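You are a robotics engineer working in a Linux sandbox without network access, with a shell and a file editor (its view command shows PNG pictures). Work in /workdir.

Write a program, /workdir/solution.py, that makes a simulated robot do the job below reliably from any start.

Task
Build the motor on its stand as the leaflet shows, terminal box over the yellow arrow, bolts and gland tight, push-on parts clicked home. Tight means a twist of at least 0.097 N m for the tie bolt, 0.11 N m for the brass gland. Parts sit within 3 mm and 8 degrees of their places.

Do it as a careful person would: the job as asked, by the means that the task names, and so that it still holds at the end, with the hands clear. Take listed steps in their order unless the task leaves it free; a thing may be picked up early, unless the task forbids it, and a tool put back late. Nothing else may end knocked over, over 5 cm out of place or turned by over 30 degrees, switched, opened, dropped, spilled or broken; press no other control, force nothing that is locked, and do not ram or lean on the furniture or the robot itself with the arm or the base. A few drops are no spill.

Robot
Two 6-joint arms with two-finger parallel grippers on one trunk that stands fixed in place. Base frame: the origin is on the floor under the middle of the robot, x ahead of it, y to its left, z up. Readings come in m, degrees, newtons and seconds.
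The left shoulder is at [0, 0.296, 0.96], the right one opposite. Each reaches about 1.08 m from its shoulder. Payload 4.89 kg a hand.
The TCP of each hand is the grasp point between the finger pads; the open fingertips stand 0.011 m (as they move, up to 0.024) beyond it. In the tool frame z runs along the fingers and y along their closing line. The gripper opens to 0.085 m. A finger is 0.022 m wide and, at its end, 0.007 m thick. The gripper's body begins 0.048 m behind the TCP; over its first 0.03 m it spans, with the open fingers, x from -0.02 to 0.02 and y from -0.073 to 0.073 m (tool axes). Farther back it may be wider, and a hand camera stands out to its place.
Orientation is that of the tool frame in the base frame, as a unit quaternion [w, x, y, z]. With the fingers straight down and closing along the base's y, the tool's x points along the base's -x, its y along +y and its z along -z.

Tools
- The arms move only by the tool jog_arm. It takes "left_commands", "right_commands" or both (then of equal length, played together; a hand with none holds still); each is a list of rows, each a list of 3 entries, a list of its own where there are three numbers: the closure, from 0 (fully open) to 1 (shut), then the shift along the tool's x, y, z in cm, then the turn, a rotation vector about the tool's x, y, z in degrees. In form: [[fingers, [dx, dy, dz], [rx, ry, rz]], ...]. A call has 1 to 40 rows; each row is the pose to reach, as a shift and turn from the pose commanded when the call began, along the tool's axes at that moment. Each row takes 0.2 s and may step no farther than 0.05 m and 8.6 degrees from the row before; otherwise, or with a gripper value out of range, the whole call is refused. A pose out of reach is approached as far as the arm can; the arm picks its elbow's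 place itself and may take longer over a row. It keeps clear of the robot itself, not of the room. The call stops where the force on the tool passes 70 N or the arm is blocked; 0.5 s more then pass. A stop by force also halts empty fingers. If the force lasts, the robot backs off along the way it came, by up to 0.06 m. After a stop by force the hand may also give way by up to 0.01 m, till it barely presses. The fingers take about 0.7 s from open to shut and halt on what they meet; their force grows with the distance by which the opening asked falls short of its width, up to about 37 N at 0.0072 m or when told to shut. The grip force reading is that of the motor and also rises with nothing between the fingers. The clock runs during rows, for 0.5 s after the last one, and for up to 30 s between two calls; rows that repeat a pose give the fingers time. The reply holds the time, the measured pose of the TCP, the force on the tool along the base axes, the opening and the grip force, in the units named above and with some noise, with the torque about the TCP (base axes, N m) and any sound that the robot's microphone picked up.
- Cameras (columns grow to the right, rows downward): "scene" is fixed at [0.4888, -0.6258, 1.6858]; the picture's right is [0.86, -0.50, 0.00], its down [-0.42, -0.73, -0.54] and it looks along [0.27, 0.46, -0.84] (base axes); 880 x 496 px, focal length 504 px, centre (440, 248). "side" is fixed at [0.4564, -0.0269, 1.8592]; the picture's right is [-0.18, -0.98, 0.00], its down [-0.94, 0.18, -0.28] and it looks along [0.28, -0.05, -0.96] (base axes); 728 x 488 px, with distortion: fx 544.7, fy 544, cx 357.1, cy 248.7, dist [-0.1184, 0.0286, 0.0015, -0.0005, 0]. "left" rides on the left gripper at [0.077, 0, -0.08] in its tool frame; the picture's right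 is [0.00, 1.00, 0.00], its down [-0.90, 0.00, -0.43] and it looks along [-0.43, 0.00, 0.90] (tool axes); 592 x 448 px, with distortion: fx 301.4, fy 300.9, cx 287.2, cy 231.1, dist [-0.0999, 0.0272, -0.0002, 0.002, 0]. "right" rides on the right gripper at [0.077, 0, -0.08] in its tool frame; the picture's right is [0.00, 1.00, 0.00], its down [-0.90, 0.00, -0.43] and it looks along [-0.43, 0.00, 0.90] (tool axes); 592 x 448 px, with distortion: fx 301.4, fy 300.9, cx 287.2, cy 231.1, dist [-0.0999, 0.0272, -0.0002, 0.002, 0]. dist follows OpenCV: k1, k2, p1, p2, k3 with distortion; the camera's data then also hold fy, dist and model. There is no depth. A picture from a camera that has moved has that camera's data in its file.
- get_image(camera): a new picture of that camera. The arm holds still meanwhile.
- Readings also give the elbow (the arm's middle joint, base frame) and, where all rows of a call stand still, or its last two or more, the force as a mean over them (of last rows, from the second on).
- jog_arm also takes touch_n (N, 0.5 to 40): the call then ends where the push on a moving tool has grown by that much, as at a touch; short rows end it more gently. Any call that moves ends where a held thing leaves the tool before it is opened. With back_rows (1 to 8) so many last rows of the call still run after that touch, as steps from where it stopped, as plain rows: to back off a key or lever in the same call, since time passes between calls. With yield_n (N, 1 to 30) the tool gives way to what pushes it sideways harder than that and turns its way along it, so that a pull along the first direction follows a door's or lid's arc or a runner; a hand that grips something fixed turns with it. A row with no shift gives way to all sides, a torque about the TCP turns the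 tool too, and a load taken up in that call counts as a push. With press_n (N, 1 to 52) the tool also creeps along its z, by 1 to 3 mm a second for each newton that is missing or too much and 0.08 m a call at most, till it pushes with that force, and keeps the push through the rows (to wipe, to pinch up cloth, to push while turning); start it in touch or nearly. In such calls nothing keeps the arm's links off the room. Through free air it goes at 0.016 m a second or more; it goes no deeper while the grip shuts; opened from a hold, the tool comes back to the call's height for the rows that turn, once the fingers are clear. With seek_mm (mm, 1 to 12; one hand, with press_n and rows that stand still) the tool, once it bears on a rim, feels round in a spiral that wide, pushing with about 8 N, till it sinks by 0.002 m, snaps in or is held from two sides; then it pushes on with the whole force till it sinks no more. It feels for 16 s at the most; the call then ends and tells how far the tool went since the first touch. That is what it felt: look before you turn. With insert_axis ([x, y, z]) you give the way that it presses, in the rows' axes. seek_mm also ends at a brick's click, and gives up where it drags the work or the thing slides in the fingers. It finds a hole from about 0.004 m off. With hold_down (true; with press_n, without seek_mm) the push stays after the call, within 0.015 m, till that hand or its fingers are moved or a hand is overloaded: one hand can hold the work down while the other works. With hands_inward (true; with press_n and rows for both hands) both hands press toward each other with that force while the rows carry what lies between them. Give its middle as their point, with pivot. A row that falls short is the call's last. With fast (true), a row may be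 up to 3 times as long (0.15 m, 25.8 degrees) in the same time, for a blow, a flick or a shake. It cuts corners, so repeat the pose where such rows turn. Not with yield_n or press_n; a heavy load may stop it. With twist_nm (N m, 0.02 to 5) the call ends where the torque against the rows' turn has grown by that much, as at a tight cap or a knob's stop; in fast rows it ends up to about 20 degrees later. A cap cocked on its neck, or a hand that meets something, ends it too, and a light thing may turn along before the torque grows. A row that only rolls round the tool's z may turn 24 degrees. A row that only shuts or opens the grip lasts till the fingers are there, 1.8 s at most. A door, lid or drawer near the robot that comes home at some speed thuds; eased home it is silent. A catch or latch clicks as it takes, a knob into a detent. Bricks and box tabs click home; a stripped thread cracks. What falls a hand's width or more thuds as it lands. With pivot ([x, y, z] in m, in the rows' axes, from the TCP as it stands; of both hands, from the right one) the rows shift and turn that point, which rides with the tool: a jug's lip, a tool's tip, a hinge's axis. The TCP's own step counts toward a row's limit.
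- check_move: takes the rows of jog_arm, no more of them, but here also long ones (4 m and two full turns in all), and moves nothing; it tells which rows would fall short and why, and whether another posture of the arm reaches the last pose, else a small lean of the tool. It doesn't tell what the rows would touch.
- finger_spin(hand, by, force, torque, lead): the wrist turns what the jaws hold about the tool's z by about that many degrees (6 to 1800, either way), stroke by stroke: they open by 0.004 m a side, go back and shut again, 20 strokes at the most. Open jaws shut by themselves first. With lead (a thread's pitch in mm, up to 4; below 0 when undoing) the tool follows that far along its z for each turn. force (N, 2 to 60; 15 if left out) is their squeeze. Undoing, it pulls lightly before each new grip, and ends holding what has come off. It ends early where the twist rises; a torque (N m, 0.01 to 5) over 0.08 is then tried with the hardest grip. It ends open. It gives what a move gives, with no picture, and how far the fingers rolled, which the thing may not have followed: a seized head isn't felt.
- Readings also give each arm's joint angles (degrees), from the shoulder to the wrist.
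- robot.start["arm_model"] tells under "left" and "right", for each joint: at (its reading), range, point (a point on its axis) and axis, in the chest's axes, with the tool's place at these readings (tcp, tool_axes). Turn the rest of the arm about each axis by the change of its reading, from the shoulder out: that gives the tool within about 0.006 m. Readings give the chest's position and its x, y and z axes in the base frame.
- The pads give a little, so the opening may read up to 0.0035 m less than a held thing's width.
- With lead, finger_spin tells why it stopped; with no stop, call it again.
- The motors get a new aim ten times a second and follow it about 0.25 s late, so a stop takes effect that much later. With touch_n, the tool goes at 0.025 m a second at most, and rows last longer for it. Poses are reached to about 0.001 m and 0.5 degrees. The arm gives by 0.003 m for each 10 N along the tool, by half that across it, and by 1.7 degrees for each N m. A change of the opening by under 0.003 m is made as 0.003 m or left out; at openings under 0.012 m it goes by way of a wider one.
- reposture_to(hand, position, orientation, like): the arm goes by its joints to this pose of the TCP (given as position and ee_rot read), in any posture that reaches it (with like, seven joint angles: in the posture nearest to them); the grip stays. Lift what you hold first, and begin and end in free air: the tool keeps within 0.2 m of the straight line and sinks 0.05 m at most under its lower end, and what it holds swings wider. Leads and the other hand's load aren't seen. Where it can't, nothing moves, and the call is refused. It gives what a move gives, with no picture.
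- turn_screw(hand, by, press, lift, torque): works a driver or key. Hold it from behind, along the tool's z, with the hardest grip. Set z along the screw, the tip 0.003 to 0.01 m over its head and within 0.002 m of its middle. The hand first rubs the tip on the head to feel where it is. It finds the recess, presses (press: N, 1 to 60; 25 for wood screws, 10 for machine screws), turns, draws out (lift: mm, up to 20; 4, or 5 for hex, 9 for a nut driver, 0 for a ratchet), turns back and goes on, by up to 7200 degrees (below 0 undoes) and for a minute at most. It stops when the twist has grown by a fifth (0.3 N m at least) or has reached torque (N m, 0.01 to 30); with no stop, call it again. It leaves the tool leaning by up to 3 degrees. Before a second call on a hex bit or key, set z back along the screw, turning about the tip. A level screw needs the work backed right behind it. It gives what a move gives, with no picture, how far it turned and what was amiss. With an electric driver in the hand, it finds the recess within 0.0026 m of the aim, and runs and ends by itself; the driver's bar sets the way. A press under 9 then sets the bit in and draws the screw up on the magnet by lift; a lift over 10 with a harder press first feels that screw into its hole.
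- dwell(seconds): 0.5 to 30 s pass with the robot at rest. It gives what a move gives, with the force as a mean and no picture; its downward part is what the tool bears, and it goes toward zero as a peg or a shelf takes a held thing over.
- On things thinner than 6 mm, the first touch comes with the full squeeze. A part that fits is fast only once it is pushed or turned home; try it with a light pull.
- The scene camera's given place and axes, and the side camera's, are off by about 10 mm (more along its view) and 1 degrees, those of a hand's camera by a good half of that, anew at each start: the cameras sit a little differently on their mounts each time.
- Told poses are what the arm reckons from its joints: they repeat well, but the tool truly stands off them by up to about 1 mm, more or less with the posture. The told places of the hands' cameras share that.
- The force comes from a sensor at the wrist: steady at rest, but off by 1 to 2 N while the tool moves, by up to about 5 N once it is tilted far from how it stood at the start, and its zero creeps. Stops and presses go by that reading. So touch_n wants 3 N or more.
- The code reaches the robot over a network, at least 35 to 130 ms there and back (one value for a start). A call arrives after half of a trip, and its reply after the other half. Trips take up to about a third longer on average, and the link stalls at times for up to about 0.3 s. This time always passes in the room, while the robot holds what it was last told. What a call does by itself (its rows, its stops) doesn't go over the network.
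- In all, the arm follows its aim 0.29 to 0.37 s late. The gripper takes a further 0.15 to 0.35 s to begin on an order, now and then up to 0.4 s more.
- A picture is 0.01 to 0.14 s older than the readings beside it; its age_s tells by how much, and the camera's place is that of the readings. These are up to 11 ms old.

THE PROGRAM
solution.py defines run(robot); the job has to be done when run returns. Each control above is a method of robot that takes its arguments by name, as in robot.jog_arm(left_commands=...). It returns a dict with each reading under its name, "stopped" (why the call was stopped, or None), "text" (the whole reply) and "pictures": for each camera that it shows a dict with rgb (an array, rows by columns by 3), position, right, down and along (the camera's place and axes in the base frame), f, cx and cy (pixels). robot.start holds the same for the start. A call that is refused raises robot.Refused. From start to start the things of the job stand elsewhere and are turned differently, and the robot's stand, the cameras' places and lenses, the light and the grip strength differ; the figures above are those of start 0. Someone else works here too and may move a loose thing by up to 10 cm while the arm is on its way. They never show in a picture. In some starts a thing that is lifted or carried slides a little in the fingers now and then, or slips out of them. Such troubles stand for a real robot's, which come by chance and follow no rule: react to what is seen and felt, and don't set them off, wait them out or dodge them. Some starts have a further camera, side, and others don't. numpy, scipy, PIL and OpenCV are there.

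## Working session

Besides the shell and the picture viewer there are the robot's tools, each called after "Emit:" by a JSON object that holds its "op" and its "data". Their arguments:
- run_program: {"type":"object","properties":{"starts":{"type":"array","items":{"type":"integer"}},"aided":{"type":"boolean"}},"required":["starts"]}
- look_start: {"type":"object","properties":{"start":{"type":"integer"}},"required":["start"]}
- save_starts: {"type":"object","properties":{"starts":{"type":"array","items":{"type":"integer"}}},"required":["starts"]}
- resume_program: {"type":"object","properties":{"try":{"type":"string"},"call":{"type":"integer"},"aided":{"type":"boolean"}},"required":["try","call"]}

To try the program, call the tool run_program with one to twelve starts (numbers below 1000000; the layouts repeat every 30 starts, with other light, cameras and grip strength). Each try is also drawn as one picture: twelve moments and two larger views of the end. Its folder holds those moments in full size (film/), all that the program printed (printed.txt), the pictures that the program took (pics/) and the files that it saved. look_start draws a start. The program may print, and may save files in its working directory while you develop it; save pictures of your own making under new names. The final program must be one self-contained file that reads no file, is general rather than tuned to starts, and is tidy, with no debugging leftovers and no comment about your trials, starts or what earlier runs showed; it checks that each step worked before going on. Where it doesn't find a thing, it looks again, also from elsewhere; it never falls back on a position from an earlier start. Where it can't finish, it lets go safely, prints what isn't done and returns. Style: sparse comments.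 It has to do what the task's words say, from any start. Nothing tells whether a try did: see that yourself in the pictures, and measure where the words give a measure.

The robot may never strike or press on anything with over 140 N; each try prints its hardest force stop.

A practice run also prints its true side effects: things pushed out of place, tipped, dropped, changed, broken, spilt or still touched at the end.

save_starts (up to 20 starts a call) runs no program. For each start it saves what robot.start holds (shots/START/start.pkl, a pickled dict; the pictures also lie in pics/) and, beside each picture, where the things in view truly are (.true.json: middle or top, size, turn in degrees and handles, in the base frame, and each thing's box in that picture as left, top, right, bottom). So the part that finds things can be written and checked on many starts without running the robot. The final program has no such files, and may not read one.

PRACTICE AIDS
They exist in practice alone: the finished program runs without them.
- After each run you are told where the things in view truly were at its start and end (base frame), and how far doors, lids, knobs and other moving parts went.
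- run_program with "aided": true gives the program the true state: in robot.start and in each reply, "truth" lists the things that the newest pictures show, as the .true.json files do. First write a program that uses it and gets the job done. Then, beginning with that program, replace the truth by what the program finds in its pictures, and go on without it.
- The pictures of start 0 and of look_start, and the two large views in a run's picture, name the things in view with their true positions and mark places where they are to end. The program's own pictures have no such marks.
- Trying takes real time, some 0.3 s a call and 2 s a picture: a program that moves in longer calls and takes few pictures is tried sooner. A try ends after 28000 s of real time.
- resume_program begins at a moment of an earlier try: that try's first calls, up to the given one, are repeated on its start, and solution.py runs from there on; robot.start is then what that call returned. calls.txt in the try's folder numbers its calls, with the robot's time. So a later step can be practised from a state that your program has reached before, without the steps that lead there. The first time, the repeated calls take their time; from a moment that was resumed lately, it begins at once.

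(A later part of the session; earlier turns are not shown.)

```bash
cd /workdir; cat src/75_carry.py src/80_job.py
```

```text
# ---------------------------------------------------------------- carrying things

RELAY_COST, LOOK_COST = 8, 3


class Carrier(Bench):
    def free_places(self, thing, relief):
        """Level spots with room all round and off the stand: a good one for both arms, and one for each."""
        flat = np.abs(relief.bare[::2, ::2] - self.support) < 2 * MM
        flat &= self.outline & (norm(GRID - self.things['stand'].pose[:2, 3]) > 0.135)
        room = cv2.distanceTransform(flat.astype(np.uint8), cv2.DIST_L2, 5) * CELL
        even = cv2.dilate(self.support, disc(1)) == cv2.erode(self.support, disc(1))
        size = np.ptp(thing.shape.points, axis=0).max() / 2
        room[cv2.distanceTransform(even.astype(np.uint8), cv2.DIST_L2, 5) * CELL < size + 8 * MM] = -9
        merit = np.minimum(room, size + 0.045) - 0.04 * norm(GRID - thing.middle[:2])
        far = [np.maximum(norm(GRID - hand.shoulder[:2]) - 0.8, 0) for hand in self.hands]
        places = []
        for cost in (np.maximum(*far), *far):
            cell = np.unravel_index(np.argmax(merit - 0.3 * cost), merit.shape)
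            if room[cell] > size + 5 * MM and all(norm(GRID[cell] - other) > 0.04 for other in places):
                places.append(GRID[cell])
        return places

    def rests(self, thing, relief, holds=None):
        """Stops where the thing may be put down between two carries."""
        stops, tray = [], self.things['tray']
        stop = functools.partial(Stop, thing.kind, relief=relief, hands=self.hands, cost=RELAY_COST, holds=holds)
        places = self.free_places(thing, relief)
        for rest in RESTS.get(thing.kind, (UP,)):
            upright = abs(rest[2, 2]) > 0.9
            if upright and thing.kind == 'rotor':
                stops.append(stop(tray.pose @ frame(np.r_[HOLDER, 10] * MM), guide=tray, depth=45 * MM))
                continue
            turns = range(0, max(PERIODS.get(thing.kind, 0), 1), 30) if upright else range(0, 360, 45)
            stops += [stop(resting(thing.shape, turn(Z, a) @ rest, place, self.support)) for place in places for a in turns]
        return stops

    def pickup(self, thing, relief):
        light = thing.kind in ('gland', 'block', 'lid') or thing.kind in RESTS and abs(thing.pose[2, 2]) < 0.5
        return Stop(thing.kind, thing.pose, relief, self.hands, skews=(-18, 18) if light else (), tried=thing.tried)

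    def plan(self, thing, goals, *without):
        """The cost of getting the thing to a goal, whether one carry does it, and the first carry."""
        relief = self.relief(thing, *without)
        start, ends = self.pickup(thing, relief), goals(relief)
        start.costs += [[LOOK_COST * (thing.seen_by not in (None, hand.name))] for hand in self.hands]
        cost, index, hold, stop = first_move(start, ends, [])
        if cost > 1.5 * RELAY_COST:
            cost, index, hold, stop = first_move(start, ends, self.rests(thing, relief))
        return cost, stop in ends, self.hands[index], start.way(index, hold), stop, stop.way(index, hold)

    def move(self, thing, goals, may_clear=True):
        """Carries the thing to one of the goals, putting it down on the way for another grip if need be."""
        for _ in range(14):
            if thing.lost:
                self.recover(thing)
            cost, direct, hand, (pose, tool, width, gap), stop, (end, _, _, end_gap) = self.plan(thing, goals)
            note('plan', thing.name, hand.name, cost, 'lean', round(angle(tool[:3, 2], -Z)), 'width', round(width / MM), gap / MM, end_gap / MM, 'direct' if direct else 'relay', end[:3, 3] / MM)
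            if cost == np.inf:
                self.make_room(thing, goals, may_clear)
            elif thing.seen_by != hand.name:
                self.inspect(thing, hand, tool, width + 2 * gap)
            else:
                thing.pose = pose
                self.take(thing, hand, tool, width, gap)
                self.deliver(hand, stop, end, width + 2 * end_gap)
                if direct:
                    return hand
        raise Trouble(f'the {thing.name} could not be got to its place')

    def make_room(self, thing, goals, may_clear):
        """Moves away the loose neighbour that keeps the hand from taking or placing the thing."""
        spots = np.array([thing.middle, self.things['stand'].middle])[:, :2]
        for other in self.known(thing) if may_clear else ():
            if other.loose and norm(spots - other.middle[:2]).min() < 0.17 and self.plan(thing, goals, other)[0] < np.inf:
                return self.set_aside(other)
        thing.lost = True
        raise Trouble(f'there is no way to move the {thing.name}')

    def set_aside(self, thing, to_come=()):
        def elsewhere(relief):
            return self.rests(thing, Relief(relief.bare, [(thing.shape, thing.pose), *to_come]))

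        self.move(thing, elsewhere, may_clear=False)

    def take(self, thing, hand, tool, width, gap):
        """Grips the thing and lifts it."""
        above = shifted(tool, 0.03 * Z)
        self.travel(hand, above, width + 2 * gap)
        hand.settle(above, gap / 5)
        thing.seen_by = None
        thing.tried.append(tool)
        flat = thing.kind in RINGS and thing.pose[2, 2] > 0.95 and clearance(thing.shape, thing.pose, self.support) < 2 * MM
        blocked = hand.feel(shifted(tool, -1 * MM * flat * Z), 7, 3 * MM) and apart(hand.pose, tool)[0] > 2.5 * MM
        if not blocked:
            hand.set_fingers(0)
        if blocked or not width - 4.5 * MM < hand.opening < width + 3.5 * MM:
            hand.set_fingers(width + 2 * gap)
            hand.rise(0.04)
            raise Trouble(f'the fingers did not close on the {thing.name}')
        grip = inverse(hand.pose) @ thing.pose
        grip[1, 3] -= carry(grip, carry(inverse(thing.pose), tool[:3, 3]))[1]
        hand.load, hand.grip, hand.width = thing, grip, hand.opening
        hand.rise(max(self.relief().depth(carry(thing.pose, thing.shape.points)) * (thing.kind in ('bolt', 'rotor')), 0) + 0.025)
        self.check_grip(hand)

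    def check_grip(self, hand, view=None):
        """Finds how the load sits in the fingers now. It is trouble if it has turned in them."""
        view, thing = view or hand.look(), hand.load
        rating, pose = held_pose(thing.kind, view, self.scenery())
        turned_by = apart(pose, view.tool @ hand.grip)[1]
        note('grip', thing, pose, rating, 'turned', turned_by, (pose - view.tool @ hand.grip)[:3, 3] / MM, views=[view])
        hand.grip = inverse(view.tool) @ pose
        if turned_by > 12 or rating < 0.3:
            raise Trouble(f'the {thing.name} sits badly in the fingers')

    def deliver(self, hand, stop, pose, opening):
        if stop.guide:
            self.insert(hand, pose, stop.guide, stop.depth)
        else:
            self.travel(hand, shifted(pose @ inverse(hand.grip), 0.025 * Z))
            self.check_grip(hand)
            self.touch_down(hand, pose)
        self.let_go(hand, opening)

    def touch_down(self, hand, pose):
        tool = pose @ inverse(hand.grip)
        if not hand.jog(leg(hand.pose, shifted(tool, 5 * MM * Z), 5 * MM), touch_n=6):
            hand.feel(shifted(tool, -12 * MM * Z), 3, 0.8 * MM)

    def let_go(self, hand, opening):
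        hand.give_up_load()
        hand.set_fingers(opening)
        hand.rise(0.03)

    def unload(self, hand):
        """Puts the load down on a free spot, as nearly level as the grip allows."""
        thing, index = hand.load, self.hands.index(hand)
        thing.pose, relief = hand.pose @ hand.grip, self.relief()
        holds = [np.array([value]) for value in (inverse(hand.grip), hand.width, 6 * MM, 0)]
        stops = [stop for stop in self.rests(thing, relief, holds) if stop.costs[index, 0] < np.inf and not stop.guide]
        if stops:
            pose = min(stops, key=lambda stop: stop.costs[index, 0]).way(index, 0)[0]
        else:
            place = min(self.free_places(thing, relief), key=lambda place: norm(place - hand.shoulder[:2]))
            pose = resting(thing.shape, thing.pose[:3, :3], place, self.support)
        self.travel(hand, shifted(pose @ inverse(hand.grip), 0.04 * Z))
        self.touch_down(hand, pose)
        self.let_go(hand, hand.width + 12 * MM)

    def aim(self, hand, pose, guide, height):
        """Brings the load that high over its place and sights both. Returns the place as it is seen."""
        tool = shifted(pose @ inverse(hand.grip), height * Z)
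        ahead = unit(np.cross(tool[:3, 1], -Z))
        self.travel(hand, hand.within_reach(shifted(tool, 0.01 * Z - 0.07 * ahead)), land=False)
        views = [hand.look()]
        self.travel(hand, tool)
        views.append(hand.look())
        self.check_grip(hand, views[1])
        seen, met, length = fit(guide.shape, guide.pose, views, (1.5, 1.5, 1, 0, 0, 0.7 * (guide.kind in PERIODS)), self.scenery(guide))
        seen[2, 3] = guide.pose[2, 3]
        note('guide', guide, seen, met, length, (seen - guide.pose)[:3, 3] / MM, views=views)
        return seen @ inverse(guide.pose) @ pose

    def insert(self, hand, pose, guide, depth):
        """Lowers the load into or over the guide till it is at the pose."""
        for _ in range(3):
            place = self.aim(hand, pose, guide, depth + 0.025)
            hand.settle(shifted(place @ inverse(hand.grip), (depth + 7 * MM) * Z))
            if self.sink(hand, pose[2, 3]):
                return
            hand.rise(pose[2, 3] + depth + 0.02 - hand.foot)
        hand.load.tried.append(pose @ inverse(hand.grip))
        raise Trouble(f'the {hand.load.name} does not go in')

    def sink(self, hand, floor):
        """Presses the load down, feeling for the hole wherever it stops short. Returns whether it got to the floor."""
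        hand.feel(shifted(hand.pose, (floor - hand.foot - 1 * MM) * Z), 6, 2 * MM)
        note('felt', (hand.foot - floor) / MM)
        seeks = 0
        while (left := hand.foot - floor) > 1.5 * MM and seeks < 3:
            hand.press(7, int(min(left / MM, 78) / 2.5) + 6)
            note('pressed', (hand.foot - floor) / MM)
            if hand.foot - floor > max(left - 2 * MM, 1.5 * MM):
                self.check_grip(hand)
                if hand.foot - floor > 1.5 * MM:
                    hand.press(14, 5, seek_mm=3 + seeks)
                    note('sought', (hand.foot - floor) / MM)
                    seeks += 1
        return hand.foot - floor < 2.4 * MM


# ---------------------------------------------------------------- the job

# The parts in the leaflet's order: what each goes into or over, its place on the stand,
# and the heights of its foot (mm) where it starts to go in and where it comes to rest.
Step = collections.namedtuple('Step', 'name guide at mouth rest')
AXIS = (0, 0)
STEPS = (
    Step('flange', 'stand', AXIS, 42, 35), Step('bearing', 'flange', AXIS, 55, 47.6),
    Step('stator', 'flange', AXIS, 52, 43), Step('rotor', 'stator', AXIS, 76, 12.6),
    Step('second bearing', 'rotor', AXIS, 188, 122.6), Step('washer', 'rotor', AXIS, 188, 132.6),
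    Step('shield', 'rotor', AXIS, 188, 118),
    *(Step(name, 'shield', EARS[k], 130, 51) for name, k in zip(BOLTS, (0, 2, 1, 3))),
    Step('capacitor', 'stator', CUP, 77, 51), Step('block', 'stator', BOX, 91, 69), Step('gland', 'stator', BOSS, 92, 92),
    Step('lid', 'stator', BOX, 103, 87), Step('seal', 'rotor', AXIS, 188, 144), Step('fan', 'rotor', AXIS, 188, 153),
    Step('collar', 'rotor', AXIS, 188, 180), Step('cowl', 'rotor', AXIS, 190, 127),
)
# The height of the foot when tight, the pitch, how high the fingertips stand on the screw, and its width across flats.
Screw = collections.namedtuple('Screw', 'seat pitch grip flats')
SCREWS = {'bolt': Screw(45 * MM, 1.0, 92 * MM, 13 * MM), 'gland': Screw(87 * MM, 1.5, 16 * MM, 20 * MM)}
# The opening of the fingers for the push: those that push along the shaft stand astride it.
PUSH_FITS = {'lid': 0, 'fan': 14 * MM, 'collar': 13 * MM, 'cowl': 0}
PUSHES = (34, 46)
TRIES = 8


def fingertip_holds(kind, opening):
    """Tool poses that put the fingertips' lowest edge on the middle of the part's top, in the form of grasps."""
    top, tools = SHAPES[kind].points[:, 2].max() * Z, []
    for yaw, lean in itertools.product(range(0, PERIODS.get(kind, 30), 30), (0, 8, -8, 16, -16, 24, -24)):
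        rotation = turn(Z, yaw) @ turn(Y, lean) @ DOWN
        tools.append(frame(top - rotation @ (-7 * MM * np.sign(lean), 0, tip_depth(opening)), rotation))
    return [np.array(tools), *np.tile([[opening], [0], [0]], len(tools))]


class Builder(Carrier):
    def place_of(self, step, height):
        """The part's pose with its foot at that height (mm), lined up with its guide."""
        guide, stand = self.things[step.guide], self.things['stand']
        keyed = guide if guide.kind in PERIODS else self.things['stator']
        yaw = heading(stand.pose[:3, 0])
        yaw += wrapped(heading(keyed.pose[:3, 0]) - yaw, 90)
        return frame((*guide.pose[:2, 3], BENCH), turn(Z, yaw)) @ frame(np.r_[step.at, height] * MM)

    def clear_stand(self):
        """Sets aside what stands where the motor will be, or could not be picked up from beside it."""
        motor = [(self.things[step.name].shape, self.things['stand'].pose @ frame(np.r_[step.at, step.rest] * MM)) for step in STEPS]
        footprint = Relief(0 * self.ground, motor[:3]).levels[-1] > BENCH
        for count, step in enumerate(STEPS):
            thing = self.things[step.name]
            if thing in self.known() and thing.loose and step.name in FREE_STANDING:
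                relief = self.relief(thing)
                now, later = (self.pickup(thing, r).costs.min() for r in (relief, Relief(relief.bare, motor[:count])))
                if later > now + RELAY_COST or count and footprint[cell_of(carry(thing.pose, thing.shape.points), FINE, footprint.shape)].any():
                    self.set_aside(thing, motor[:count])

    def install(self, step):
        thing = self.things[step.name]

        def goals(relief):
            heights = [step.rest + above for above in (0, 2, 4.5, 7, 10) if step.rest + above < step.mouth - 2 or not above]
            return [Stop(thing.kind, self.place_of(step, height), relief, self.hands, 0.7 * (height - step.rest),
                         self.things[step.guide], (step.mouth - height) * MM, tried=thing.tried) for height in heights]

        if norm(thing.pose[:2, 3] - self.place_of(step, 0)[:2, 3]) > 0.02 or not self.seated(step):
            thing.loose = True
            if not self.seated(step, self.move(thing, goals)):
                raise Trouble(f'the {thing.name} is not in its place')
        if thing.kind in SCREWS:
            self.tighten(thing, SCREWS[thing.kind])
        if thing.name in PUSH_FITS:
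            self.push_home(thing)

    def seated(self, step, hand=None):
        """Looks whether the part is down in its place, from all sides if it seems not to be, and notes where it is."""
        thing, place = self.things[step.name], self.place_of(step, step.rest)
        rotation = hand.pose[:3, :3] if hand else turn(Y, -10) @ DOWN
        hand = hand or self.nearest_hand(place[:3, 3])
        top = carry(place, thing.shape.points[:, 2].max() * Z)
        expected = min(alike(thing.kind, place), key=lambda way: apart(way, thing.pose)[1])
        lowest = (SCREWS[thing.kind].seat / MM - step.rest if thing.kind in SCREWS else 0) - 3.5
        views, thing.seen_by = [], None
        for shots in ([(rotation, 0.175, 38), (rotation, 0.16, 3)], [(side, 0.175, 22) for side in SIDES]):
            views += [self.look_at(hand, top, *shot) for shot in shots]
            rating, pose = pose_on_axis(thing.kind, expected, (step.mouth - step.rest) * MM, views, self.scenery(thing))
            offset = centre_of(thing.kind, pose) - centre_of(thing.kind, expected)
            note('seated', thing, pose, rating, offset / MM, views=views)
            thing.lost = rating < (FAINT if thing.kind == 'bolt' else SURE)
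            thing.loose = thing.lost or norm(offset[:2]) > 4 * MM or not lowest < offset[2] / MM < 3 or angle(pose[:3, 2], Z) > 5
            if not thing.loose:
                height = place[2, 3] + (min(offset[2], 0) if thing.kind in SCREWS else 0)
                thing.pose = frame((*(place[:2, 3] + offset[:2] / 2), height), turn(Z, heading(pose[:3, 0])))
                return True
        if not thing.lost:
            thing.pose = pose
        return False

    def fingertips_on(self, thing, opening):
        """Sets fingertips lightly on top of the thing. Returns the hand and a function for the height of the thing's foot."""
        stop = Stop(thing.kind, shifted(thing.pose, 2 * MM * Z), self.relief(thing), self.hands, holds=fingertip_holds(thing.kind, opening))
        if stop.costs.min() == np.inf:
            raise Trouble(f'the top of the {thing.name} is out of reach')
        index, hold = np.unravel_index(stop.costs.argmin(), stop.costs.shape)
        hand, (pose, tool, _, _) = self.hands[index], stop.way(index, hold)
        above = shifted(tool, 0.018 * Z)
        self.travel(hand, above, opening)
        hand.settle(above)
        if not hand.feel(shifted(tool, -9 * MM * Z), 5, 1.5 * MM):
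            hand.rise(0.03)
            raise Trouble(f'the fingertips did not meet the {thing.name}')
        return hand, lambda: (hand.pose @ inverse(tool) @ pose)[2, 3]

    def push_home(self, thing):
        """Pushes on the part till its click is heard or felt."""
        pusher, foot = self.fingertips_on(thing, PUSH_FITS[thing.name])
        before, opening = foot(), pusher.opening
        note('touch', thing.name, (foot() - BENCH) / MM)
        for force in PUSHES:
            pusher.press(force, 8)
            note('push', force, (foot() - BENCH) / MM, pusher.clicked, versus(SPY, thing.kind, thing.pose))
            if home := any(hand.clicked for hand in self.hands):
                break
        home |= 0.9 * MM < before - foot() < 3 * MM and pusher.opening < opening + 1 * MM
        pusher.press(3, 6)
        pusher.rise(0.03)
        pusher.set_fingers(0.06)
        if not home:
            raise Trouble(f'the {thing.name} did not click home')
        for hand in self.hands:
            hand.clicked = False

    def turning_pose(self, thing, screw):
        """The hand and the pose from which it can best swing a stroke round the seated screw: upright, if it reaches so."""
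        head, relief, options = np.r_[thing.pose[:2, 3], BENCH + screw.seat + screw.grip], self.relief(thing), []
        for lean, yaw in itertools.product((0, 4, 7, 10, 13, 16), range(0, 360, 15)):
            rotation = turn(Z, yaw) @ turn(Y, -lean) @ DOWN
            tool = frame(head + 0.1 * MM * lean * Z - rotation[:, 2] * tip_depth(screw.flats), rotation)
            stroke = np.array([swung(tool, Z, -a, head) for a in range(0, STROKE + 1, 15)])
            cost = np.minimum(relief.crowding(stroke, screw.flats + 9 * MM), 20).mean() + lean + 30 * (lean > 0)
            options += [(cost + hand.strain(stroke, relief, 0.02).max(), hand, tool) for hand in self.hands
                        if np.abs(np.diff(hand.posture(stroke)[1])).max() < 90]
        cost, hand, tool = min(options, key=first)
        note('spin', thing.name, hand.name, cost, 'lean', angle(tool[:3, 2], -Z), 'roll', hand.posture(tool)[1])
        if cost == np.inf:
            raise Trouble(f'the {thing.name} is out of reach')
        return hand, tool

    def tighten(self, thing, screw):
        hand, tool = self.turning_pose(thing, screw)
        to_go = thing.pose[2, 3] - BENCH - screw.seat
        start = shifted(tool, to_go * Z)
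        self.travel(hand, shifted(start, 0.02 * Z), screw.flats + 12 * MM)
        hand.settle(shifted(start, 0.02 * Z))
        if hand.feel(start, 5, 3 * MM) and apart(hand.pose, start)[0] > 2.5 * MM:
            hand.rise(0.025)
            raise Trouble(f'the fingers did not get round the {thing.name}')
        if angle(tool[:3, 2], -Z) < 1 and to_go > 1.5 * MM:
            hand.spin(to_go / MM / screw.pitch + 1, screw.pitch)
            hand.set_fingers(screw.flats + 9 * MM)
            to_go = 0
        for strokes in range(int((to_go / MM / screw.pitch + 3) * 360 / STROKE)):
            start = shifted(tool, max(to_go - strokes * screw.pitch * MM * STROKE / 360, 0) * Z)
            hand.jog(route(hand.arc(hand.pose, start)) + [start])
            if tight := hand.wrench(start, thing.pose[:3, 3], screw.flats):
                break
        hand.rise(0.025)
        thing.pose[2, 3] = BENCH + screw.seat
        hand, foot = self.fingertips_on(thing, 0)
        proud = foot() - BENCH - screw.seat
        note('screwed', tight, (foot() - BENCH) / MM, versus(SPY, thing.kind, thing.pose))
        hand.rise(0.025)
        if not tight or abs(proud) > 2.2 * MM:
            raise Trouble(f'the {thing.name} is not tight')

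    def free_hands(self):
        for hand in self.hands:
            if hand.load:
                self.unload(hand)

    def persist(self, action, *arguments):
        """Tries an action again after trouble, with empty hands."""
        for _ in range(TRIES):
            try:
                self.free_hands()
                return action(*arguments)
            except (Trouble, ValueError, cv2.error) as trouble:
                print(f'Trouble: {trouble}.')
                note('TROUBLE', str(trouble), '' if isinstance(trouble, Trouble) else __import__('traceback').format_exc())
                reason = str(trouble)
        raise Trouble(reason)

    def withdraw(self):
        for hand in self.hands:
            self.persist(self.park, hand)


def run(robot):
    builder, to_do = Builder(robot), list(STEPS)
    try:
        builder.persist(builder.survey)
        while to_do:
            if builder.things['stator'].loose:
                builder.persist(builder.clear_stand)
            builder.persist(builder.install, to_do[0])
            to_do.pop(0)
            note('DONE', len(STEPS) - len(to_do))
        print('The motor is built.')
    except Trouble as trouble:
        print(f'Stopped, as {trouble}. Not done: {", ".join(step.name for step in to_do)}.')
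    try:
        builder.withdraw()
    except Trouble as trouble:
        print(f'The hands are not clear, as {trouble}.')
```

```bash
cd /workdir; cat dev/log.py; cat dev/drop.py; cat nt.sh tr.sh tmp/dr.sh; ls runs | tail -20
```

```text
# ---- development aids
import pickle, os, time, sys
np.set_printoptions(precision=1, suppress=True, linewidth=200)
KINDS={'motor flange':'flange','stator frame':'stator','rear shield':'shield','small rotor':'rotor','sealed bearing':'bearing','preload washer':'washer','shaft seal':'seal','motor capacitor':'capacitor','terminal block':'block','tie bolt':'bolt','brass gland':'gland','terminal box lid':'lid'}
class Spy:
    def __init__(self, robot, calls=0):
        global SPY; SPY = self
        self.__dict__.update(robot=robot, calls=calls, images=0, truth=[], log=open('log.txt', 'w', buffering=1), start=robot.start, Refused=robot.Refused)
    def __getattr__(self, name):
        f = getattr(self.robot, name)
        def call(**k):
            try: r = f(**k)
            except self.Refused as e:
                print('   # REFUSED', name, e, file=self.log); raise
            self.calls += 1
            if r.get('truth') is not None: self.truth = r['truth']
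            if name == 'get_image':
                self.images += 1
                print(self.calls, 'image', k['camera'], self.images, file=self.log)
            else:
                h = k.get('hand') or ('right' if 'right_commands' in k else 'left')
                opts = {a: (np.round(b, 2).tolist() if isinstance(b, list) else b) for a, b in k.items() if 'commands' not in a}
                rows = k.get(h + '_commands')
                extra = [l for l in r['text'].split('\n') if not l.startswith(('t:', 'left_', 'right_', 'chest', 'truth', 'stopped')) and 'joints allow' not in l]
                print(self.calls, f"{r['t']:.0f}s", name, h[0], len(rows) if rows else '', opts or '', 'p', np.array(r[h + '_position']) * 1000, 'F', np.array(r[h + '_force']),
                      f"o {r[h + '_opening'] * 1000:.1f} g {r[h + '_grip_force']:.0f}", (r['stopped'] or '').replace('the force on the tool changed by as much as was asked; the commanded pose now lies on the row\'s line, as far along as the tool got', 'touch').replace('stopped in ', ''), ' | '.join(extra)[:400], file=self.log)
            return r
        return call
    def note(self, *a): print('   #', *a, file=self.log)
def centre(kind, pose):
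    return carry(pose, np.array([-0.019, -0.022, 0.04]) if kind == 'stator' else SHAPES[kind].middle)
def versus(spy, kind, pose):
    T = [t for t in spy.truth if KINDS.get(t['name']) == kind]
    if not T: return 'no truth'
    c = centre(kind, pose); t = min(T, key=lambda t: norm(t['centre'] - c))
    return f"est-true {(c - t['centre']) / MM} tilt {angle(pose[:3, 2], Z):.1f}/{t['tilt']} yaw {heading(pose[:3, 0]):.1f}/{t['yaw']} true {np.array(t['centre']) * 1000} {np.array(t['foot_top_z']) * 1000 - 725}"
def save(spy, bench):
    def plain(v):
        if isinstance(v, Thing): return ('thing', v.name)
        if isinstance(v, Hand): return ('hand', v.name)
        return v
    d = {'calls': spy.calls, 'bench': {k: v for k, v in bench.__dict__.items() if k not in ('hands', 'things')},
         'hands': [{k: plain(v) if k != 'reading' else {a: c for a, c in v.items() if a not in ('pictures', 'truth')} for k, v in h.__dict__.items() if k not in ('robot', 'colours') and not callable(v)} for h in bench.hands],
         'things': {n: {k: plain(v) for k, v in t.__dict__.items() if k != 'shape'} for n, t in bench.things.items()}}
    big = {k: d['bench'].pop(k) for k in list(d['bench']) if isinstance(d['bench'][k], np.ndarray) and d['bench'][k].size > 1000}
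    if 'big' not in spy.__dict__:
        spy.big = os.path.abspath('big.npz'); np.savez_compressed(spy.big, **big, **{h.name: h.colours for h in bench.hands})
    d['big'] = spy.big
    pickle.dump(d, open(f'state{spy.calls}.pkl', 'wb'))
    spy.note('saved', spy.calls)
def load(robot, path, cls=None):
    d = pickle.load(open(path, 'rb')); spy = Spy(robot, d['calls']) if robot else None; big = dict(np.load(d['big']))
    if spy: spy.big = d['big']
    bench = object.__new__(cls or Bench); bench.__dict__.update(d['bench']); bench.things = {}; bench.hands = []
    for n, t in d['things'].items():
        bench.things[n] = o = object.__new__(Thing); o.__dict__.update(t); o.shape = SHAPES[o.kind]
    for h in d['hands']:
        o = object.__new__(Hand); o.__dict__.update(h); o.robot = spy; o.colours = big.pop(o.name); bench.hands.append(o)
    for o in bench.hands + list(bench.things.values()):
        for k, v in o.__dict__.items():
            if isinstance(v, tuple) and len(v) == 2 and isinstance(v[0], str) and v[0] == 'thing': o.__dict__[k] = bench.things[v[1]]
    bench.__dict__.update(big)
    return spy, bench
SPY = BUILDER = None
def note(*a, views=None):
    if SPY is None: return
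    a = list(a)
    if views is not None:
        record = dict(tag=a[0], name=a[1].name, kind=a[1].kind, pose=a[2], before=a[1].pose, rest=a[3:], truth=SPY.truth, call=SPY.calls,
                      things={t.name: t.pose for t in BUILDER.known(a[1])}, grips={h.name: h.grip for h in BUILDER.hands if h.load},
                      views=[dict(number=v.number, hand=v.hand.name, mount=v.hand.mount, tool=v.tool, opening=v.opening, held=[p for _, p in v.held]) for v in views])
        with open('records.pkl', 'ab') as f: pickle.dump(record, f)
        a.append('pics ' + ','.join(str(v.number) for v in views[-3:]))
    if len(a) > 2 and isinstance(a[1], Thing):
        a = [a[0], a[1].name, *a[3:], versus(SPY, a[1].kind, a[2]) if a[2] is not None else 'NONE']
    SPY.note(*[round(float(v), 2) if isinstance(v, (float, np.floating)) else v.name if isinstance(v, Thing) else v for v in a])
    if a[0] == 'DONE': save(SPY, BUILDER)
real_look, real_init, real_run = Hand.look, Bench.__init__, run
def look(self):
    view = real_look(self); view.number = SPY.images
    return view
def init(self, robot):
    global BUILDER; BUILDER = self; real_init(self, robot)
Hand.look, Bench.__init__ = look, init
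RESUME = None
def run(robot):
    global STEPS
    cv2.setNumThreads(1)
    t = time.time()
    if RESUME:
        path, done = RESUME
        spy, old = load(robot, path, Builder)
        Builder.survey = lambda self: self.__dict__.update(old.__dict__)
        Hand.__init__ = lambda *a: None
        STEPS = STEPS[done:]
    else:
        spy = Spy(robot)
    try:
        real_run(spy)
    finally:
        spy.note('cpu', round(time.process_time()), 'real', round(time.time() - t), 'rss', __import__('resource').getrusage(0).ru_maxrss // 1024)

# ---- fault injection: the fingers are opened in mid-carry
import zlib
TRIES = 4
def print(*a, file=None):
    if file or not a[0].startswith('Trouble'): __import__('builtins').print(*a, file=file)
FUSES = None
real_getattr = Spy.__getattr__
def tampered(self, name):
    call = real_getattr(self, name)
    if name != 'jog_arm': return call
    def jog(**k):
        global FUSES
        if FUSES is None:
            r = np.random.default_rng(zlib.crc32(self.start['pictures']['left']['rgb'].tobytes()) + 1)
            FUSES = {s.name: r.integers(5, 40) for s in STEPS if r.random() < (0.3 if s.name in (*BOLTS, 'flange', 'stator', 'shield', 'cowl', 'block') else 0.6)}
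            self.note('FUSES', FUSES)
        key = 'right_commands' if 'right_commands' in k else 'left_commands'
        hand = BUILDER.hands[key[0] == 'r']
        if hand.load and hand.load.name in FUSES and len(k) == 1 and hand.closure > 0.99:
            rows = k[key]; FUSES[hand.load.name] -= len(rows)
            if FUSES[hand.load.name] < 0:
                n = len(rows) + FUSES.pop(hand.load.name)
                rows = (rows + [rows[-1]] * 4)[:min(n + 4, 40)]
                c = float(np.interp(hand.width + 0.012, OPENINGS, CLOSURES))
                r = dict(call(**{key: [[c if i >= min(n, 36) else row[0], *row[1:]] for i, row in enumerate(rows)]}))
                self.note('DROP', hand.load.name, 'from', (hand.pose @ hand.grip)[:3, 3] / MM, [(np.array(t['centre']) / MM, t['tilt']) for t in self.truth if KINDS.get(t['name']) == hand.load.kind])
                r['stopped'] = 'the held thing left the tool'
                return r
        return call(**k)
    return jog
Spy.__getattr__ = tampered
Builder.tighten = lambda *a: None
real_persist = Builder.persist
def persist(self, action, *a):
    try: return real_persist(self, action, *a)
    except Trouble:
        if not a or not isinstance(a[0], Step) or a[0].name in ('flange', 'stator', 'rotor', 'shield'): raise
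        note('GAVE UP', a[0].name); sys.stdout.write(f'GAVE UP {a[0].name}\n'); self.free_hands()
        t = self.things[a[0].name]; t.loose = False
        if t.lost: del self.things[a[0].name]
Builder.persist = persist
#!/bin/bash
# notes of the newest run of a start: nt.sh START [regex] [width]
grep -E "${2:-#|heard}" $(ls -d /workdir/runs/*_start$1 | tail -1)/log.txt | grep -v '# saved' | sed -E 's/  +/ /g; s/jog_arm //; s/, .insert_axis.: \[[^]]*\]//; s/ true \[[^]]*\]//; s/\[ /[/g; s/ \]/]/g; s/^ # //; s/est-true/e/' | cut -c1-${3:-200}
#!/bin/bash
# context of troubles: tr.sh START BEFORE AFTER [regex] [max]
grep -v -E '# (held|axis|tidied|saved|wrench)' $(ls -d /workdir/runs/*_start$1 | tail -1)/log.txt | grep -m ${5:-99} -B$2 -A$3 -E "${4:-TROUBLE}" | sed -E 's/  +/ /g; s/jog_arm //; s/, .insert_axis.: \[[^]]*\]//; s/\[ /[/g; s/ \]/]/g; s/^ # //; s/est-true/e/; s/ \(.* hand\)//' | cut -c1-200
#!/bin/bash
# per drop: the troubles and finds that follow
for n in "$@"; do echo "== $n"; ./nt.sh $n '# (DROP|search|GAVE|TROUBLE|DONE)' 260 | sed -E 's/array//g; s/pics [0-9,]+//; s/ yaw [^ ]*//' | awk '
/^DROP/{on=1; split($0,a,"]"); printf "\n%s]", a[1]; next}
/^DONE/{next}
!on{next}
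/^search/{sub(/^search /,""); sub(/ e \[/," e["); printf " {%s}", substr($0,1,52); next}
/^TROUBLE/{ if ($0 !~ /slipped/) {sub(/^TROUBLE /,""); gsub(/the |there is /,""); printf " !%s", substr($0,1,34)} else printf " ~"; next}
/^GAVE/{printf " GAVEUP"}' | sed -E 's/(\{[^}]*\})( \{[^}]*\}){3,} (\{[^}]*\})/\1..\3/g' | cut -c1-420; echo; done
027_start135
027_start139
027_start144
027_start149
028_start151
028_start153
028_start154
028_start157
028_start158
028_start160
028_start162
028_start163
029_start159
029_start164
029_start166
029_start168
029_start170
029_start171
029_start172
029_start173
```

```bash
cd /workdir; ./nt.sh 159 'TROUBLE|DONE|drop|DROP|push|touch|seated' 170 | tail -70
```

```text
TROUBLE the capacitor is not to be found 
TROUBLE the capacitor is not to be found 
DONE 12
734 1673s r 14 {'touch_n': 7} p [658.3 77.4 775.3] F [-0.8 -0.2 1.1] o 48.3 g 0 
748 1700s r 18 {'touch_n': 6} p [735.9 99.8 867.4] F [-0.2 1.1 0.5] o 31.9 g 38 row 8 (right hand): touch 
seated block 1.09 [-0.6 -0.9 0.] pics 233,234 e [0.7 -0.5 0.2] tilt 0.0/0 yaw 89.5/-91.0 [69. 103.]
DONE 13
765 1745s r 13 {'touch_n': 7} p [956.3 -248.4 752.6] F [-1.5 -2.8 -0.9] o 38.9 g 0 
780 1776s r 8 {'touch_n': 6} p [729.5 43.8 849.1] F [-1. -3.9 1.5] o 22.9 g 38 
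seated gland 0.96 [-0.6 -0.7 -0.1] pics 240,241 e [1.4 0.7 0.4] tilt 0.4/0 yaw 148.8/150.0 [92. 123.]
DONE 14
796 1816s r 14 {'touch_n': 7} p [752.8 -12. 764.8] F [-1.8 -4.3 0.] o 59.2 g 0 
811 1848s r 10 {'touch_n': 6} p [714.6 101.2 859.4] F [0.3 -1. -0.2] o 46.4 g 37 row 8 (right hand): touch 
814 1860s r 5 {'press_n': 14, 'seek_mm': 3} p [711. 99.2 848.6] F [0.3 -0.9 1.4] o 46.4 g 37 row 5 (right hand): it sank and bears again, or is held from two sides; the c
seated lid 0.75 [-2.9 -2.1 6.3] pics 248,249 e [-1.6 -2.7 1.3] tilt 9.5/0 yaw -88.0/-76.0 [92. 114.]
seated lid 0.69 [-2.1 0.2 1.6] pics 250,251,252 e [-0.8 -0.4 -3.4] tilt 1.5/0 yaw -87.5/-76.0 [92. 114.]
840 1922s l 22 {'touch_n': 5} p [739. 100.4 863.1] F [-1.3 -0.1 2.6] o 0.0 g 28 row 16 (left hand): touch 
touch lid 91.06
push 34 90.16 False e [0.3 -0.5 -5.] tilt 0.0/0 yaw -87.5/-76.0 [92. 114.]
push 46 89.76 False e [0.3 0.5 -4.] tilt 0.0/0 yaw -87.5/-76.0 [91. 114.]
DONE 15
854 1952s l 14 {'touch_n': 7} p [691. -234.9 771.4] F [-0.8 0.7 2.] o 38.0 g 0 
867 1980s l 28 {'touch_n': 6} p [820.6 99.9 894.7] F [-0.8 -0.3 1.4] o 22.1 g 38 
seated seal 1.09 [-0.5 0.2 -1.3] pics 258,259 e [0.6 -0.1 -1.3] tilt 0.1/0 yaw -15.6/-60.0 [144. 152.]
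DONE 16
883 2012s r 13 {'touch_n': 7} p [690.3 -342.4 772.5] F [-0.8 0.3 1.2] o 39.7 g 0 
897 2044s r 25 {'touch_n': 6} p [817.5 95. 919.4] F [-1. -0.9 3.8] o 23.5 g 38 
seated fan 1.19 [-0.8 -0.1 0.6] pics 265,266 no truth
913 2081s l 21 {'touch_n': 5} p [820.7 99.6 929.2] F [-1. -0.2 2.7] o 14.1 g 0 row 19 (left hand): touch 
touch fan 151.99
push 34 150.89 True no truth
DONE 17
925 2107s l 14 {'touch_n': 7} p [813.7 -136.9 771.3] F [-0.7 -0.7 1.8] o 34.4 g 0 
DROP collar from [820.8 99.9 938.4] []
TROUBLE the collar slipped out of the fingers 
seated collar 0.78 [1.5 2. 1.2] pics 272,273 no truth
seated collar 0.9 [1.2 2.1 2.] pics 274,275,276 no truth
954 2165s l 21 {'touch_n': 5} p [821.4 100.8 940.4] F [-2. 0. 2.] o 13.2 g 0 row 17 (left hand): touch 
touch collar 182.17
push 34 179.68 False no truth
push 46 179.08 False no truth
TROUBLE the collar did not click home 
seated collar 0.91 [0.1 3. 0.5] pics 277,278 no truth
967 2189s l 21 {'touch_n': 5} p [821.1 100.8 939.] F [-0.5 -0.7 2.5] o 12.8 g 1 row 17 (left hand): touch 
touch collar 180.77
push 34 177.78 False no truth
push 46 177.58 False no truth
TROUBLE the collar did not click home 
seated collar 0.87 [0. 3.1 0.5] pics 279,280 no truth
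980 2214s l 21 {'touch_n': 5} p [821.6 101.1 939.] F [-1.1 -0.4 2.3] o 12.8 g 0 row 17 (left hand): touch 
touch collar 180.77
push 34 177.18 False no truth
push 46 176.68 False no truth
TROUBLE the collar did not click home 
DONE 18
993 2243s l 14 {'touch_n': 7} p [920.2 516.1 823.1] F [-0.7 -0.7 1.8] o 48.7 g 0 
DROP cowl from [919.6 516.3 749.9] []
TROUBLE the cowl slipped out of the fingers 
1014 2286s l 13 {'touch_n': 7} p [901.3 414.3 822.8] F [-0.5 -0.4 2.1] o 48.7 g 0 
1027 2315s l 39 {'touch_n': 6} p [821. 99.3 966.6] F [-1.7 -1.8 1.1] o 35.7 g 38 row 31 (left hand): touch 
1030 2336s l 5 {'press_n': 14, 'seek_mm': 3} p [813.6 97.5 960.4] F [-1.9 1.1 8.] o 35.7 g 38 the left tool went since the first touch: [-0.0073, -0.0017, -0.006]
1033 2356s l 5 {'press_n': 14, 'seek_mm': 4} p [805.9 98.7 956.1] F [-6.6 -2.3 9.6] o 35.7 g 38 the left tool went since the first touch: [-0.0077, 0.0012, -0.004]
1036 2376s l 5 {'press_n': 14, 'seek_mm': 5} p [805.8 97.1 955.6] F [-1.2 -1.5 7.1] o 35.7 g 38 the left tool went since the first touch: [-0.0007, -0.0016, -0.0011]
1047 2404s l 39 {'touch_n': 6} p [823.3 99.8 959.4] F [-0.3 -0.4 2.4] o 35.3 g 38 row 38 (left hand): touch 
1050 2424s l 5 {'press_n': 14, 'seek_mm': 3} p [822.4 100.9 955.] F [-1.6 -3.8 8.] o 35.3 g 38 the left tool went since the first touch: [-0.0012, 0.0012, -0.0039]
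seated cowl 1.02 [-1. 0.8 0.1] pics 298,299 no truth
1063 2451s l 21 {'touch_n': 5} p [824.2 99.9 964.6] F [-1.3 -0.7 3.4] o 0.0 g 31 row 19 (left hand): touch 
touch cowl 126.83
push 34 125.51 True no truth
DONE 19
```

```bash
cd /workdir; ./tr.sh 159 32 3 '# seated lid' 1 | cut -c1-230; for d in runs/02[5-9]_*; do grep -E '# (touch|push) ' $d/log.txt | awk -v d=$(basename $d) '{ if ($2=="touch") printf "\n%s %s %s", d, $3, $4; else printf " %s:%s %s", $3,$4,$5 }'; done | sort -k2,2 -k3,3n | awk '{printf "%s | ", $0; if (NR%3==0) print ""}' | sed 's/_start/./g; s/True/T/g; s/False/F/g'
```

```text
798 1819s r 2 p [752.8 -12.1 764.7] F [-2.3 -4.2 -0.4] o 46.4 g 37 
799 1821s r 6 p [752.8 -12.3 789.7] F [-2.3 -4.3 -1.] o 46.4 g 38 
800 image right 244
grip lid 0.58 turned 0.27 [-0.5 0.3 0.1] pics 244 e [3.4 0.6 0.2] tilt 10.7/11 yaw 36.9/55.0 true [733. 3. 766.] [25. 57.]
801 1823s r 5 p [753.6 -12.1 891.5] F [-1.5 -3.5 -0.2] o 46.4 g 38 
802 1828s r 18 p [635.4 -2.3 895.4] F [-1.3 -0.7 1.7] o 46.4 g 38 
803 1832s r 19 p [645.1 100.9 894.4] F [0.3 -1.5 -1.2] o 46.4 g 38 
804 image right 245
805 1835s r 9 p [715.3 100.7 885.] F [-0.6 -1.6 -1.3] o 46.4 g 37 
806 image right 246
grip lid 0.76 turned 0.74 [-1.6 -0. -0.3] pics 246 e [-2.6 -2.1 0.2] tilt 0.4/1 yaw -90.5/-73.0 true [742. 103. 864.] [128. 151.]
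guide stator 0.65 860.29 [-1. 0.2 0.] pics 245,246 e [-0.3 0.1 -0.] tilt 0.0/0 yaw -91.0/-91.0 true [798. 119. 808.] [43. 123.]
807 1838s r 9 p [715.4 101.1 866.7] F [-0.1 -1.5 -0.7] o 46.4 g 37 
808 1841s r 9 p [714.5 101.7 866.4] F [0.1 -1.5 -0.5] o 46.4 g 37 
809 1844s r 9 p [715.8 100.4 867.] F [-0.5 -1.1 -1.] o 46.4 g 38 
810 1846s r 9 p [715. 101.3 866.6] F [0. -1.4 -1.3] o 46.4 g 37 
811 1848s r 10 {'touch_n': 6} p [714.6 101.2 859.4] F [0.3 -1. -0.2] o 46.4 g 37 row 8: touch 
felt 5.8
812 1851s r 8 {'press_n': 7} p [714.3 101.3 859.] F [0.3 -1.8 7.] o 46.4 g 37 
pressed 5.51
813 image right 247
grip lid 0.76 turned 10.87 [2.2 0. -1.3] pics 247 e [-3.1 -2.8 -1.] tilt 11.2/1 yaw -90.4/-74.0 true [742. 104. 838.] [102. 125.]
814 1860s r 5 {'press_n': 14, 'seek_mm': 3} p [711. 99.2 848.6] F [0.3 -0.9 1.4] o 46.4 g 37 row 5: it sank and bears again, or is held from two sides; the commanded pose is now the measured one the r
sought -6.11
815 1862s r 1 p [711. 99.1 847.4] F [0.2 -1.4 -0.5] o 48.1 g 0 
816 1863s r 2 p [711. 99.1 847.4] F [-0.1 -1.2 -0.6] o 48.1 g 0 
817 1865s r 6 p [711. 99.2 877.8] F [-0.5 -0.8 -0.9] o 48.1 g 0 
818 1867s r 4 p [710.9 99.1 884.4] F [0.5 -1.6 -1.5] o 48.1 g 0 
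819 1868s r 5 p [718.8 101. 884.5] F [-0.5 -1.2 -0.6] o 47.7 g 0 
820 image right 248
821 1871s r 6 p [641.5 107. 815.2] F [-0.1 -1.2 -0.6] o 48.1 g 0 
822 image right 249
seated lid 0.75 [-2.9 -2.1 6.3] pics 248,249 e [-1.6 -2.7 1.3] tilt 9.5/0 yaw -88.0/-76.0 true [739. 101. 828.] [92. 114.]
823 1876s r 18 p [634.8 66.9 870.9] F [-0.8 -0.5 2.3] o 48.1 g 0 
824 1880s r 17 p [701.9 89.6 881.6] F [-1.1 -1.5 0.5] o 47.7 g 0 
825 1883s r 12 p [719. 85.4 901.7] F [-0.7 0.1 0.7] o 47.7 g 0 
 | 027.139 collar 178.89 34:177.19 T | 027.125 collar 178.99 34:177.29 T | 
028.154 collar 179.09 34:177.29 T | 028.157 collar 179.09 34:176.69 T | 028.163 collar 179.09 34:177.29 T | 
028.158 collar 179.19 34:177.49 T | 027.122 collar 179.26 34:177.83 T | 029.173 collar 179.27 34:177.78 T | 
026.11 collar 179.29 12:178.99 F 24:177.49 T 36:177.39 T 46:177.4 T | 027.149 collar 179.29 34:175.59 T | 027.120 collar 179.49 34:177.5 T | 
027.126 collar 179.59 34:177.99 T | 029.168 collar 179.67 34:178.08 T | 027.144 collar 179.79 34:177.89 T | 
029.159 collar 180.77 34:177.18 F 46:176.68 F | 029.159 collar 180.77 34:177.78 F 46:177.58 F | 028.151 collar 181.09 34:178.89 F | 
029.159 collar 182.17 34:179.68 F 46:179.08 F | 029.173 cowl 125.62 34:125.39 T | 027.125 cowl 125.96 34:124.76 T | 
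027.139 cowl 126.13 34:125.01 T | 028.151 cowl 126.13 34:124.7 T | 028.157 cowl 126.65 34:125.33 T | 
028.154 cowl 126.73 34:125.1 T | 029.171 cowl 126.73 34:125.31 T | 026.11 cowl 126.81 12:126.63 F 24:125.53 T 36:125.52 T 46:125.41 T | 
028.162 cowl 126.83 34:125.4 T | 029.159 cowl 126.83 34:125.51 T | 027.149 cowl 126.84 34:125.73 T | 
028.163 cowl 126.85 34:125.33 T | 028.158 cowl 126.93 34:125.5 T | 027.120 cowl 127.05 34:125.51 T | 
027.122 cowl 127.2 34:125.91 T | 027.144 cowl 127.34 34:125.91 T | 027.126 cowl 127.55 34:125.91 T | 
028.151 fan 151.09 34:149.99 T | 027.125 fan 151.79 34:150.69 T | 028.157 fan 151.89 34:150.59 T | 
026.11 fan 151.99 12:151.89 F 24:150.8 T 36:150.8 T 46:151.0 T | 028.158 fan 151.99 34:150.7 T | 029.159 fan 151.99 34:150.89 T | 
027.139 fan 152.17 34:150.93 T | 028.162 fan 152.19 34:150.79 T | 028.153 fan 152.29 34:150.59 T | 
029.173 fan 152.29 34:150.69 T | 028.154 fan 152.36 34:150.84 T | 029.171 fan 152.36 34:151.06 T | 
027.149 fan 152.49 34:150.69 T | 027.122 fan 152.56 34:150.73 T | 027.126 fan 152.69 34:151.19 T | 
027.120 fan 152.77 34:151.25 T | 027.144 fan 153.13 34:151.33 T | 028.154 lid 85.76 34:85.36 T | 
028.151 lid 86.46 34:84.66 T | 027.139 lid 86.86 34:85.26 T | 027.125 lid 86.96 34:85.36 T | 
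026.11 lid 87.06 12:85.86 T 24:85.66 T 36:85.56 T 46:85.46 T | 027.122 lid 87.06 34:85.26 T | 027.135 lid 87.06 34:85.16 T | 
028.157 lid 87.06 34:85.66 T | 028.162 lid 87.16 34:85.56 T | 028.163 lid 87.16 34:85.26 T | 
027.120 lid 87.36 34:85.66 T | 027.149 lid 87.46 34:85.66 T | 027.144 lid 87.66 34:85.96 T | 
029.171 lid 87.66 34:85.96 T | 027.126 lid 87.76 34:85.76 T | 029.168 lid 87.76 34:85.96 T | 
029.159 lid 91.06 34:90.16 F 46:89.76 F | 026.11 seal 143.09 12:142.99 F 24:142.89 F 36:142.79 F 46:142.69 F | 
```

```bash
cd /workdir; ./tr.sh 159 50 0 '# seated lid' 1 | head -20 | cut -c1-230; for d in runs/02[5-9]_*; do grep -B3 -E '# grip (lid|block|gland)' $d/log.txt | grep -E "r 6 |l 6 |# grip" | grep -A1 -E ' [rl] 6 ' | awk '/ o /{match($0,/ o [0-9.]+/); o=substr($0,RSTART+3,RLENGTH-3)} /# grip/{match($0,/yaw [-0-9.\/]+/); printf "%s o%s r%s %s | ", $3, o, $4, substr($0,RSTART+4,RLENGTH-4)}'; echo $(basename $d); done
```

```text
785 1784s r 5 p [713.3 16.9 862.] F [-0.9 -3.7 -1.7] o 39.3 g 0 
786 image right 240
787 1786s r 6 p [736.8 55.5 948.6] F [-0.4 -3.9 -2.2] o 39.3 g 0 
788 image right 241
seated gland 0.96 [-0.6 -0.7 -0.1] pics 240,241 e [1.4 0.7 0.4] tilt 0.4/0 yaw 148.8/150.0 true [738. 59. 832.] [92. 123.]
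DONE 14
plan lid right 55.43 lean 45 width 44 8.0 2.0 direct [740.3 100.4 822.]
789 1797s r 19 p [798.6 -65.3 822.9] F [-1.4 -2. 0.9] o 59.2 g 0 
790 1799s r 6 p [811.1 -90.8 821.4] F [-2.5 -3.4 0.5] o 59.2 g 0 
791 image right 242
792 1801s r 6 p [762.7 -20.3 806.3] F [-1.7 -4.3 0.6] o 59.2 g 0 
793 image right 243
confirm lid 1.31 pics 242,243 e [-0.3 -0. -1.2] tilt 10.7/11 yaw 55.1/55.0 true [737. 4. 741.] [0. 32.]
plan lid right 55.16 lean 45 width 44 8.0 2.0 direct [740.3 100.4 822.]
794 1810s r 5 p [754. -11.5 793.9] F [-1.2 -4.6 -0.2] o 59.2 g 0 
795 1812s r 9 p [753.2 -12.5 794.9] F [-2. -3.2 0.2] o 59.2 g 0 
796 1816s r 14 {'touch_n': 7} p [752.8 -12. 764.8] F [-1.8 -4.3 0.] o 59.2 g 0 
797 1818s r 1 p [752.8 -12.1 764.7] F [-2. -4.1 -0.5] o 46.4 g 38 
798 1819s r 2 p [752.8 -12.1 764.7] F [-2.3 -4.2 -0.4] o 46.4 g 37 
799 1821s r 6 p [752.8 -12.3 789.7] F [-2.3 -4.3 -1.] o 46.4 g 38 
025_start17
block o31.9 r1.02 4.3/-176.0 | gland o31.2 r0.95 -129.5/-129.0 | gland o22.8 r0.91 179.3/179.0 | lid o43.9 r1.26 130.8/-50.0 | 026_start11
block o32.0 r1.21 114.1/114.0 | 026_start19
026_start2
026_start6
block o31.9 r1.07 101.6/101.0 | block o31.9 r1.13 89.6/90.0 | gland o30.7 r0.85 -119.9/-120.0 | gland o22.8 r0.85 -0.7/179.0 | lid o43.9 r1.03 175.7/-5.0 | 027_start120
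block o31.9 r1.17 88.2/-92.0 | gland o30.8 r1.03 178.4/178.0 | gland o22.7 r1.0 -179.8/-180.0 | lid o44.0 r1.13 152.0/152.0 | 027_start122
block o32.0 r1.13 87.3/87.0 | gland o20.8 r0.84 108.6/-70.0 | gland o22.8 r1.09 91.1/-90.0 | lid o44.0 r1.11 74.2/75.0 | 027_start125
block o31.9 r1.04 69.1/69.0 | gland o22.9 r0.89 75.6/75.0 | gland o22.9 r1.04 44.9/45.0 | lid o44.1 r1.17 41.0/41.0 | 027_start126
block o31.8 r1.11 100.5/100.0 | gland o30.7 r0.94 148.3/-32.0 | gland o22.9 r0.92 43.8/45.0 | lid o35.9 r1.1 -175.5/4.0 | lid o44.0 r1.18 119.7/120.0 | 027_start135
block o32.0 r1.09 113.9/114.0 | gland o22.7 r0.91 110.6/111.0 | block o32.0 r1.2 -135.0/45.0 | gland o22.7 r0.87 91.1/90.0 | lid o44.0 r1.17 77.1/-103.0 | 027_start139
block o32.0 r1.16 96.2/-84.0 | block o32.5 r1.22 0.3/180.0 | gland o22.9 r1.0 86.0/-95.0 | lid o35.9 r1.11 36.0/36.0 | lid o43.9 r1.23 59.9/60.0 | 027_start144
block o22.0 r1.13 -90.0/63.0 | block o32.1 r1.1 59.8/-120.0 | gland o22.8 r0.9 -11.6/-12.0 | lid o44.0 r1.21 85.5/-94.0 | 027_start149
lid o36.1 r1.08 54.9/55.0 | block o31.9 r1.19 85.3/-95.0 | gland o22.8 r1.07 88.0/-92.0 | lid o44.1 r1.21 0.2/0.0 | lid o36.1 r1.01 -89.3/-90.0 | lid o44.1 r1.28 30.0/30.0 | 028_start151
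block o32.0 r1.06 7.0/-173.0 | block o32.0 r1.12 12.5/-167.0 | gland o32.0 r0.92 -116.8/-109.0 | gland o22.7 r0.79 -128.8/-130.0 | lid o35.8 r1.15 13.2/-167.0 | lid o46.1 r0.71 23.6/28.0 | 028_start153
block o31.9 r1.05 159.6/160.0 | gland o22.9 r0.98 86.5/-94.0 | lid o44.1 r1.16 131.8/-48.0 | 028_start154
block o31.9 r1.05 156.0/156.0 | block o31.9 r1.03 89.4/89.0 | gland o30.7 r0.97 170.0/171.0 | gland o22.9 r0.9 -177.9/-180.0 | lid o44.1 r1.14 127.7/128.0 | lid o44.1 r1.07 88.9/90.0 | 028_start157
block o22.0 r1.12 -24.8/-25.0 | block o34.0 r0.74 81.6/74.0 | block o32.0 r1.22 98.6/99.0 | gland o31.7 r0.79 -131.3/-85.0 | gland o22.9 r0.97 174.8/-4.0 | lid o43.9 r1.26 -10.3/170.0 | 028_start158
lid o44.0 r1.1 105.7/-74.0 | block o32.0 r1.09 93.0/93.0 | 028_start160
block o31.8 r1.07 99.8/-80.0 | block o31.8 r1.07 120.1/-60.0 | block o31.8 r1.17 120.2/-60.0 | gland o30.7 r0.94 24.8/25.0 | gland o22.9 r0.93 44.3/45.0 | lid o44.0 r1.0 84.4/85.0 | 028_start162
block o22.0 r1.1 24.8/-155.0 | block o22.0 r1.14 18.5/-162.0 | block o32.0 r1.12 59.8/-120.0 | gland o22.8 r0.96 29.6/29.0 | lid o44.0 r1.17 115.7/-64.0 | 028_start163
block o31.9 r1.07 158.5/-21.0 | gland o22.9 r1.0 4.9/5.0 | lid o46.4 r0.58 36.9/55.0 | 029_start159
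block o22.1 r1.1 -34.2/146.0 | 029_start164
029_start166
block o31.8 r1.18 49.8/-130.0 | block o31.8 r1.16 90.4/-90.0 | gland o22.9 r1.07 119.3/-61.0 | lid o44.0 r1.29 108.7/109.0 | lid o44.0 r1.11 86.0/-94.0 | 029_start168
029_start170
block o22.1 r1.13 16.0/-164.0 | block o32.0 r1.1 45.6/-134.0 | gland o22.8 r0.94 -43.7/-43.0 | lid o36.0 r1.06 35.6/36.0 | lid o43.9 r1.0 59.9/60.0 | 029_start171
lid o36.0 r1.09 -25.4/155.0 | 029_start172
block o32.0 r1.08 129.3/129.0 | gland o30.8 r0.82 -104.6/-105.0 | gland o22.9 r0.73 -178.0/-180.0 | gland o22.9 r0.82 -161.8/-162.0 | lid o43.9 r1.17 90.7/91.0 | 029_start173
```

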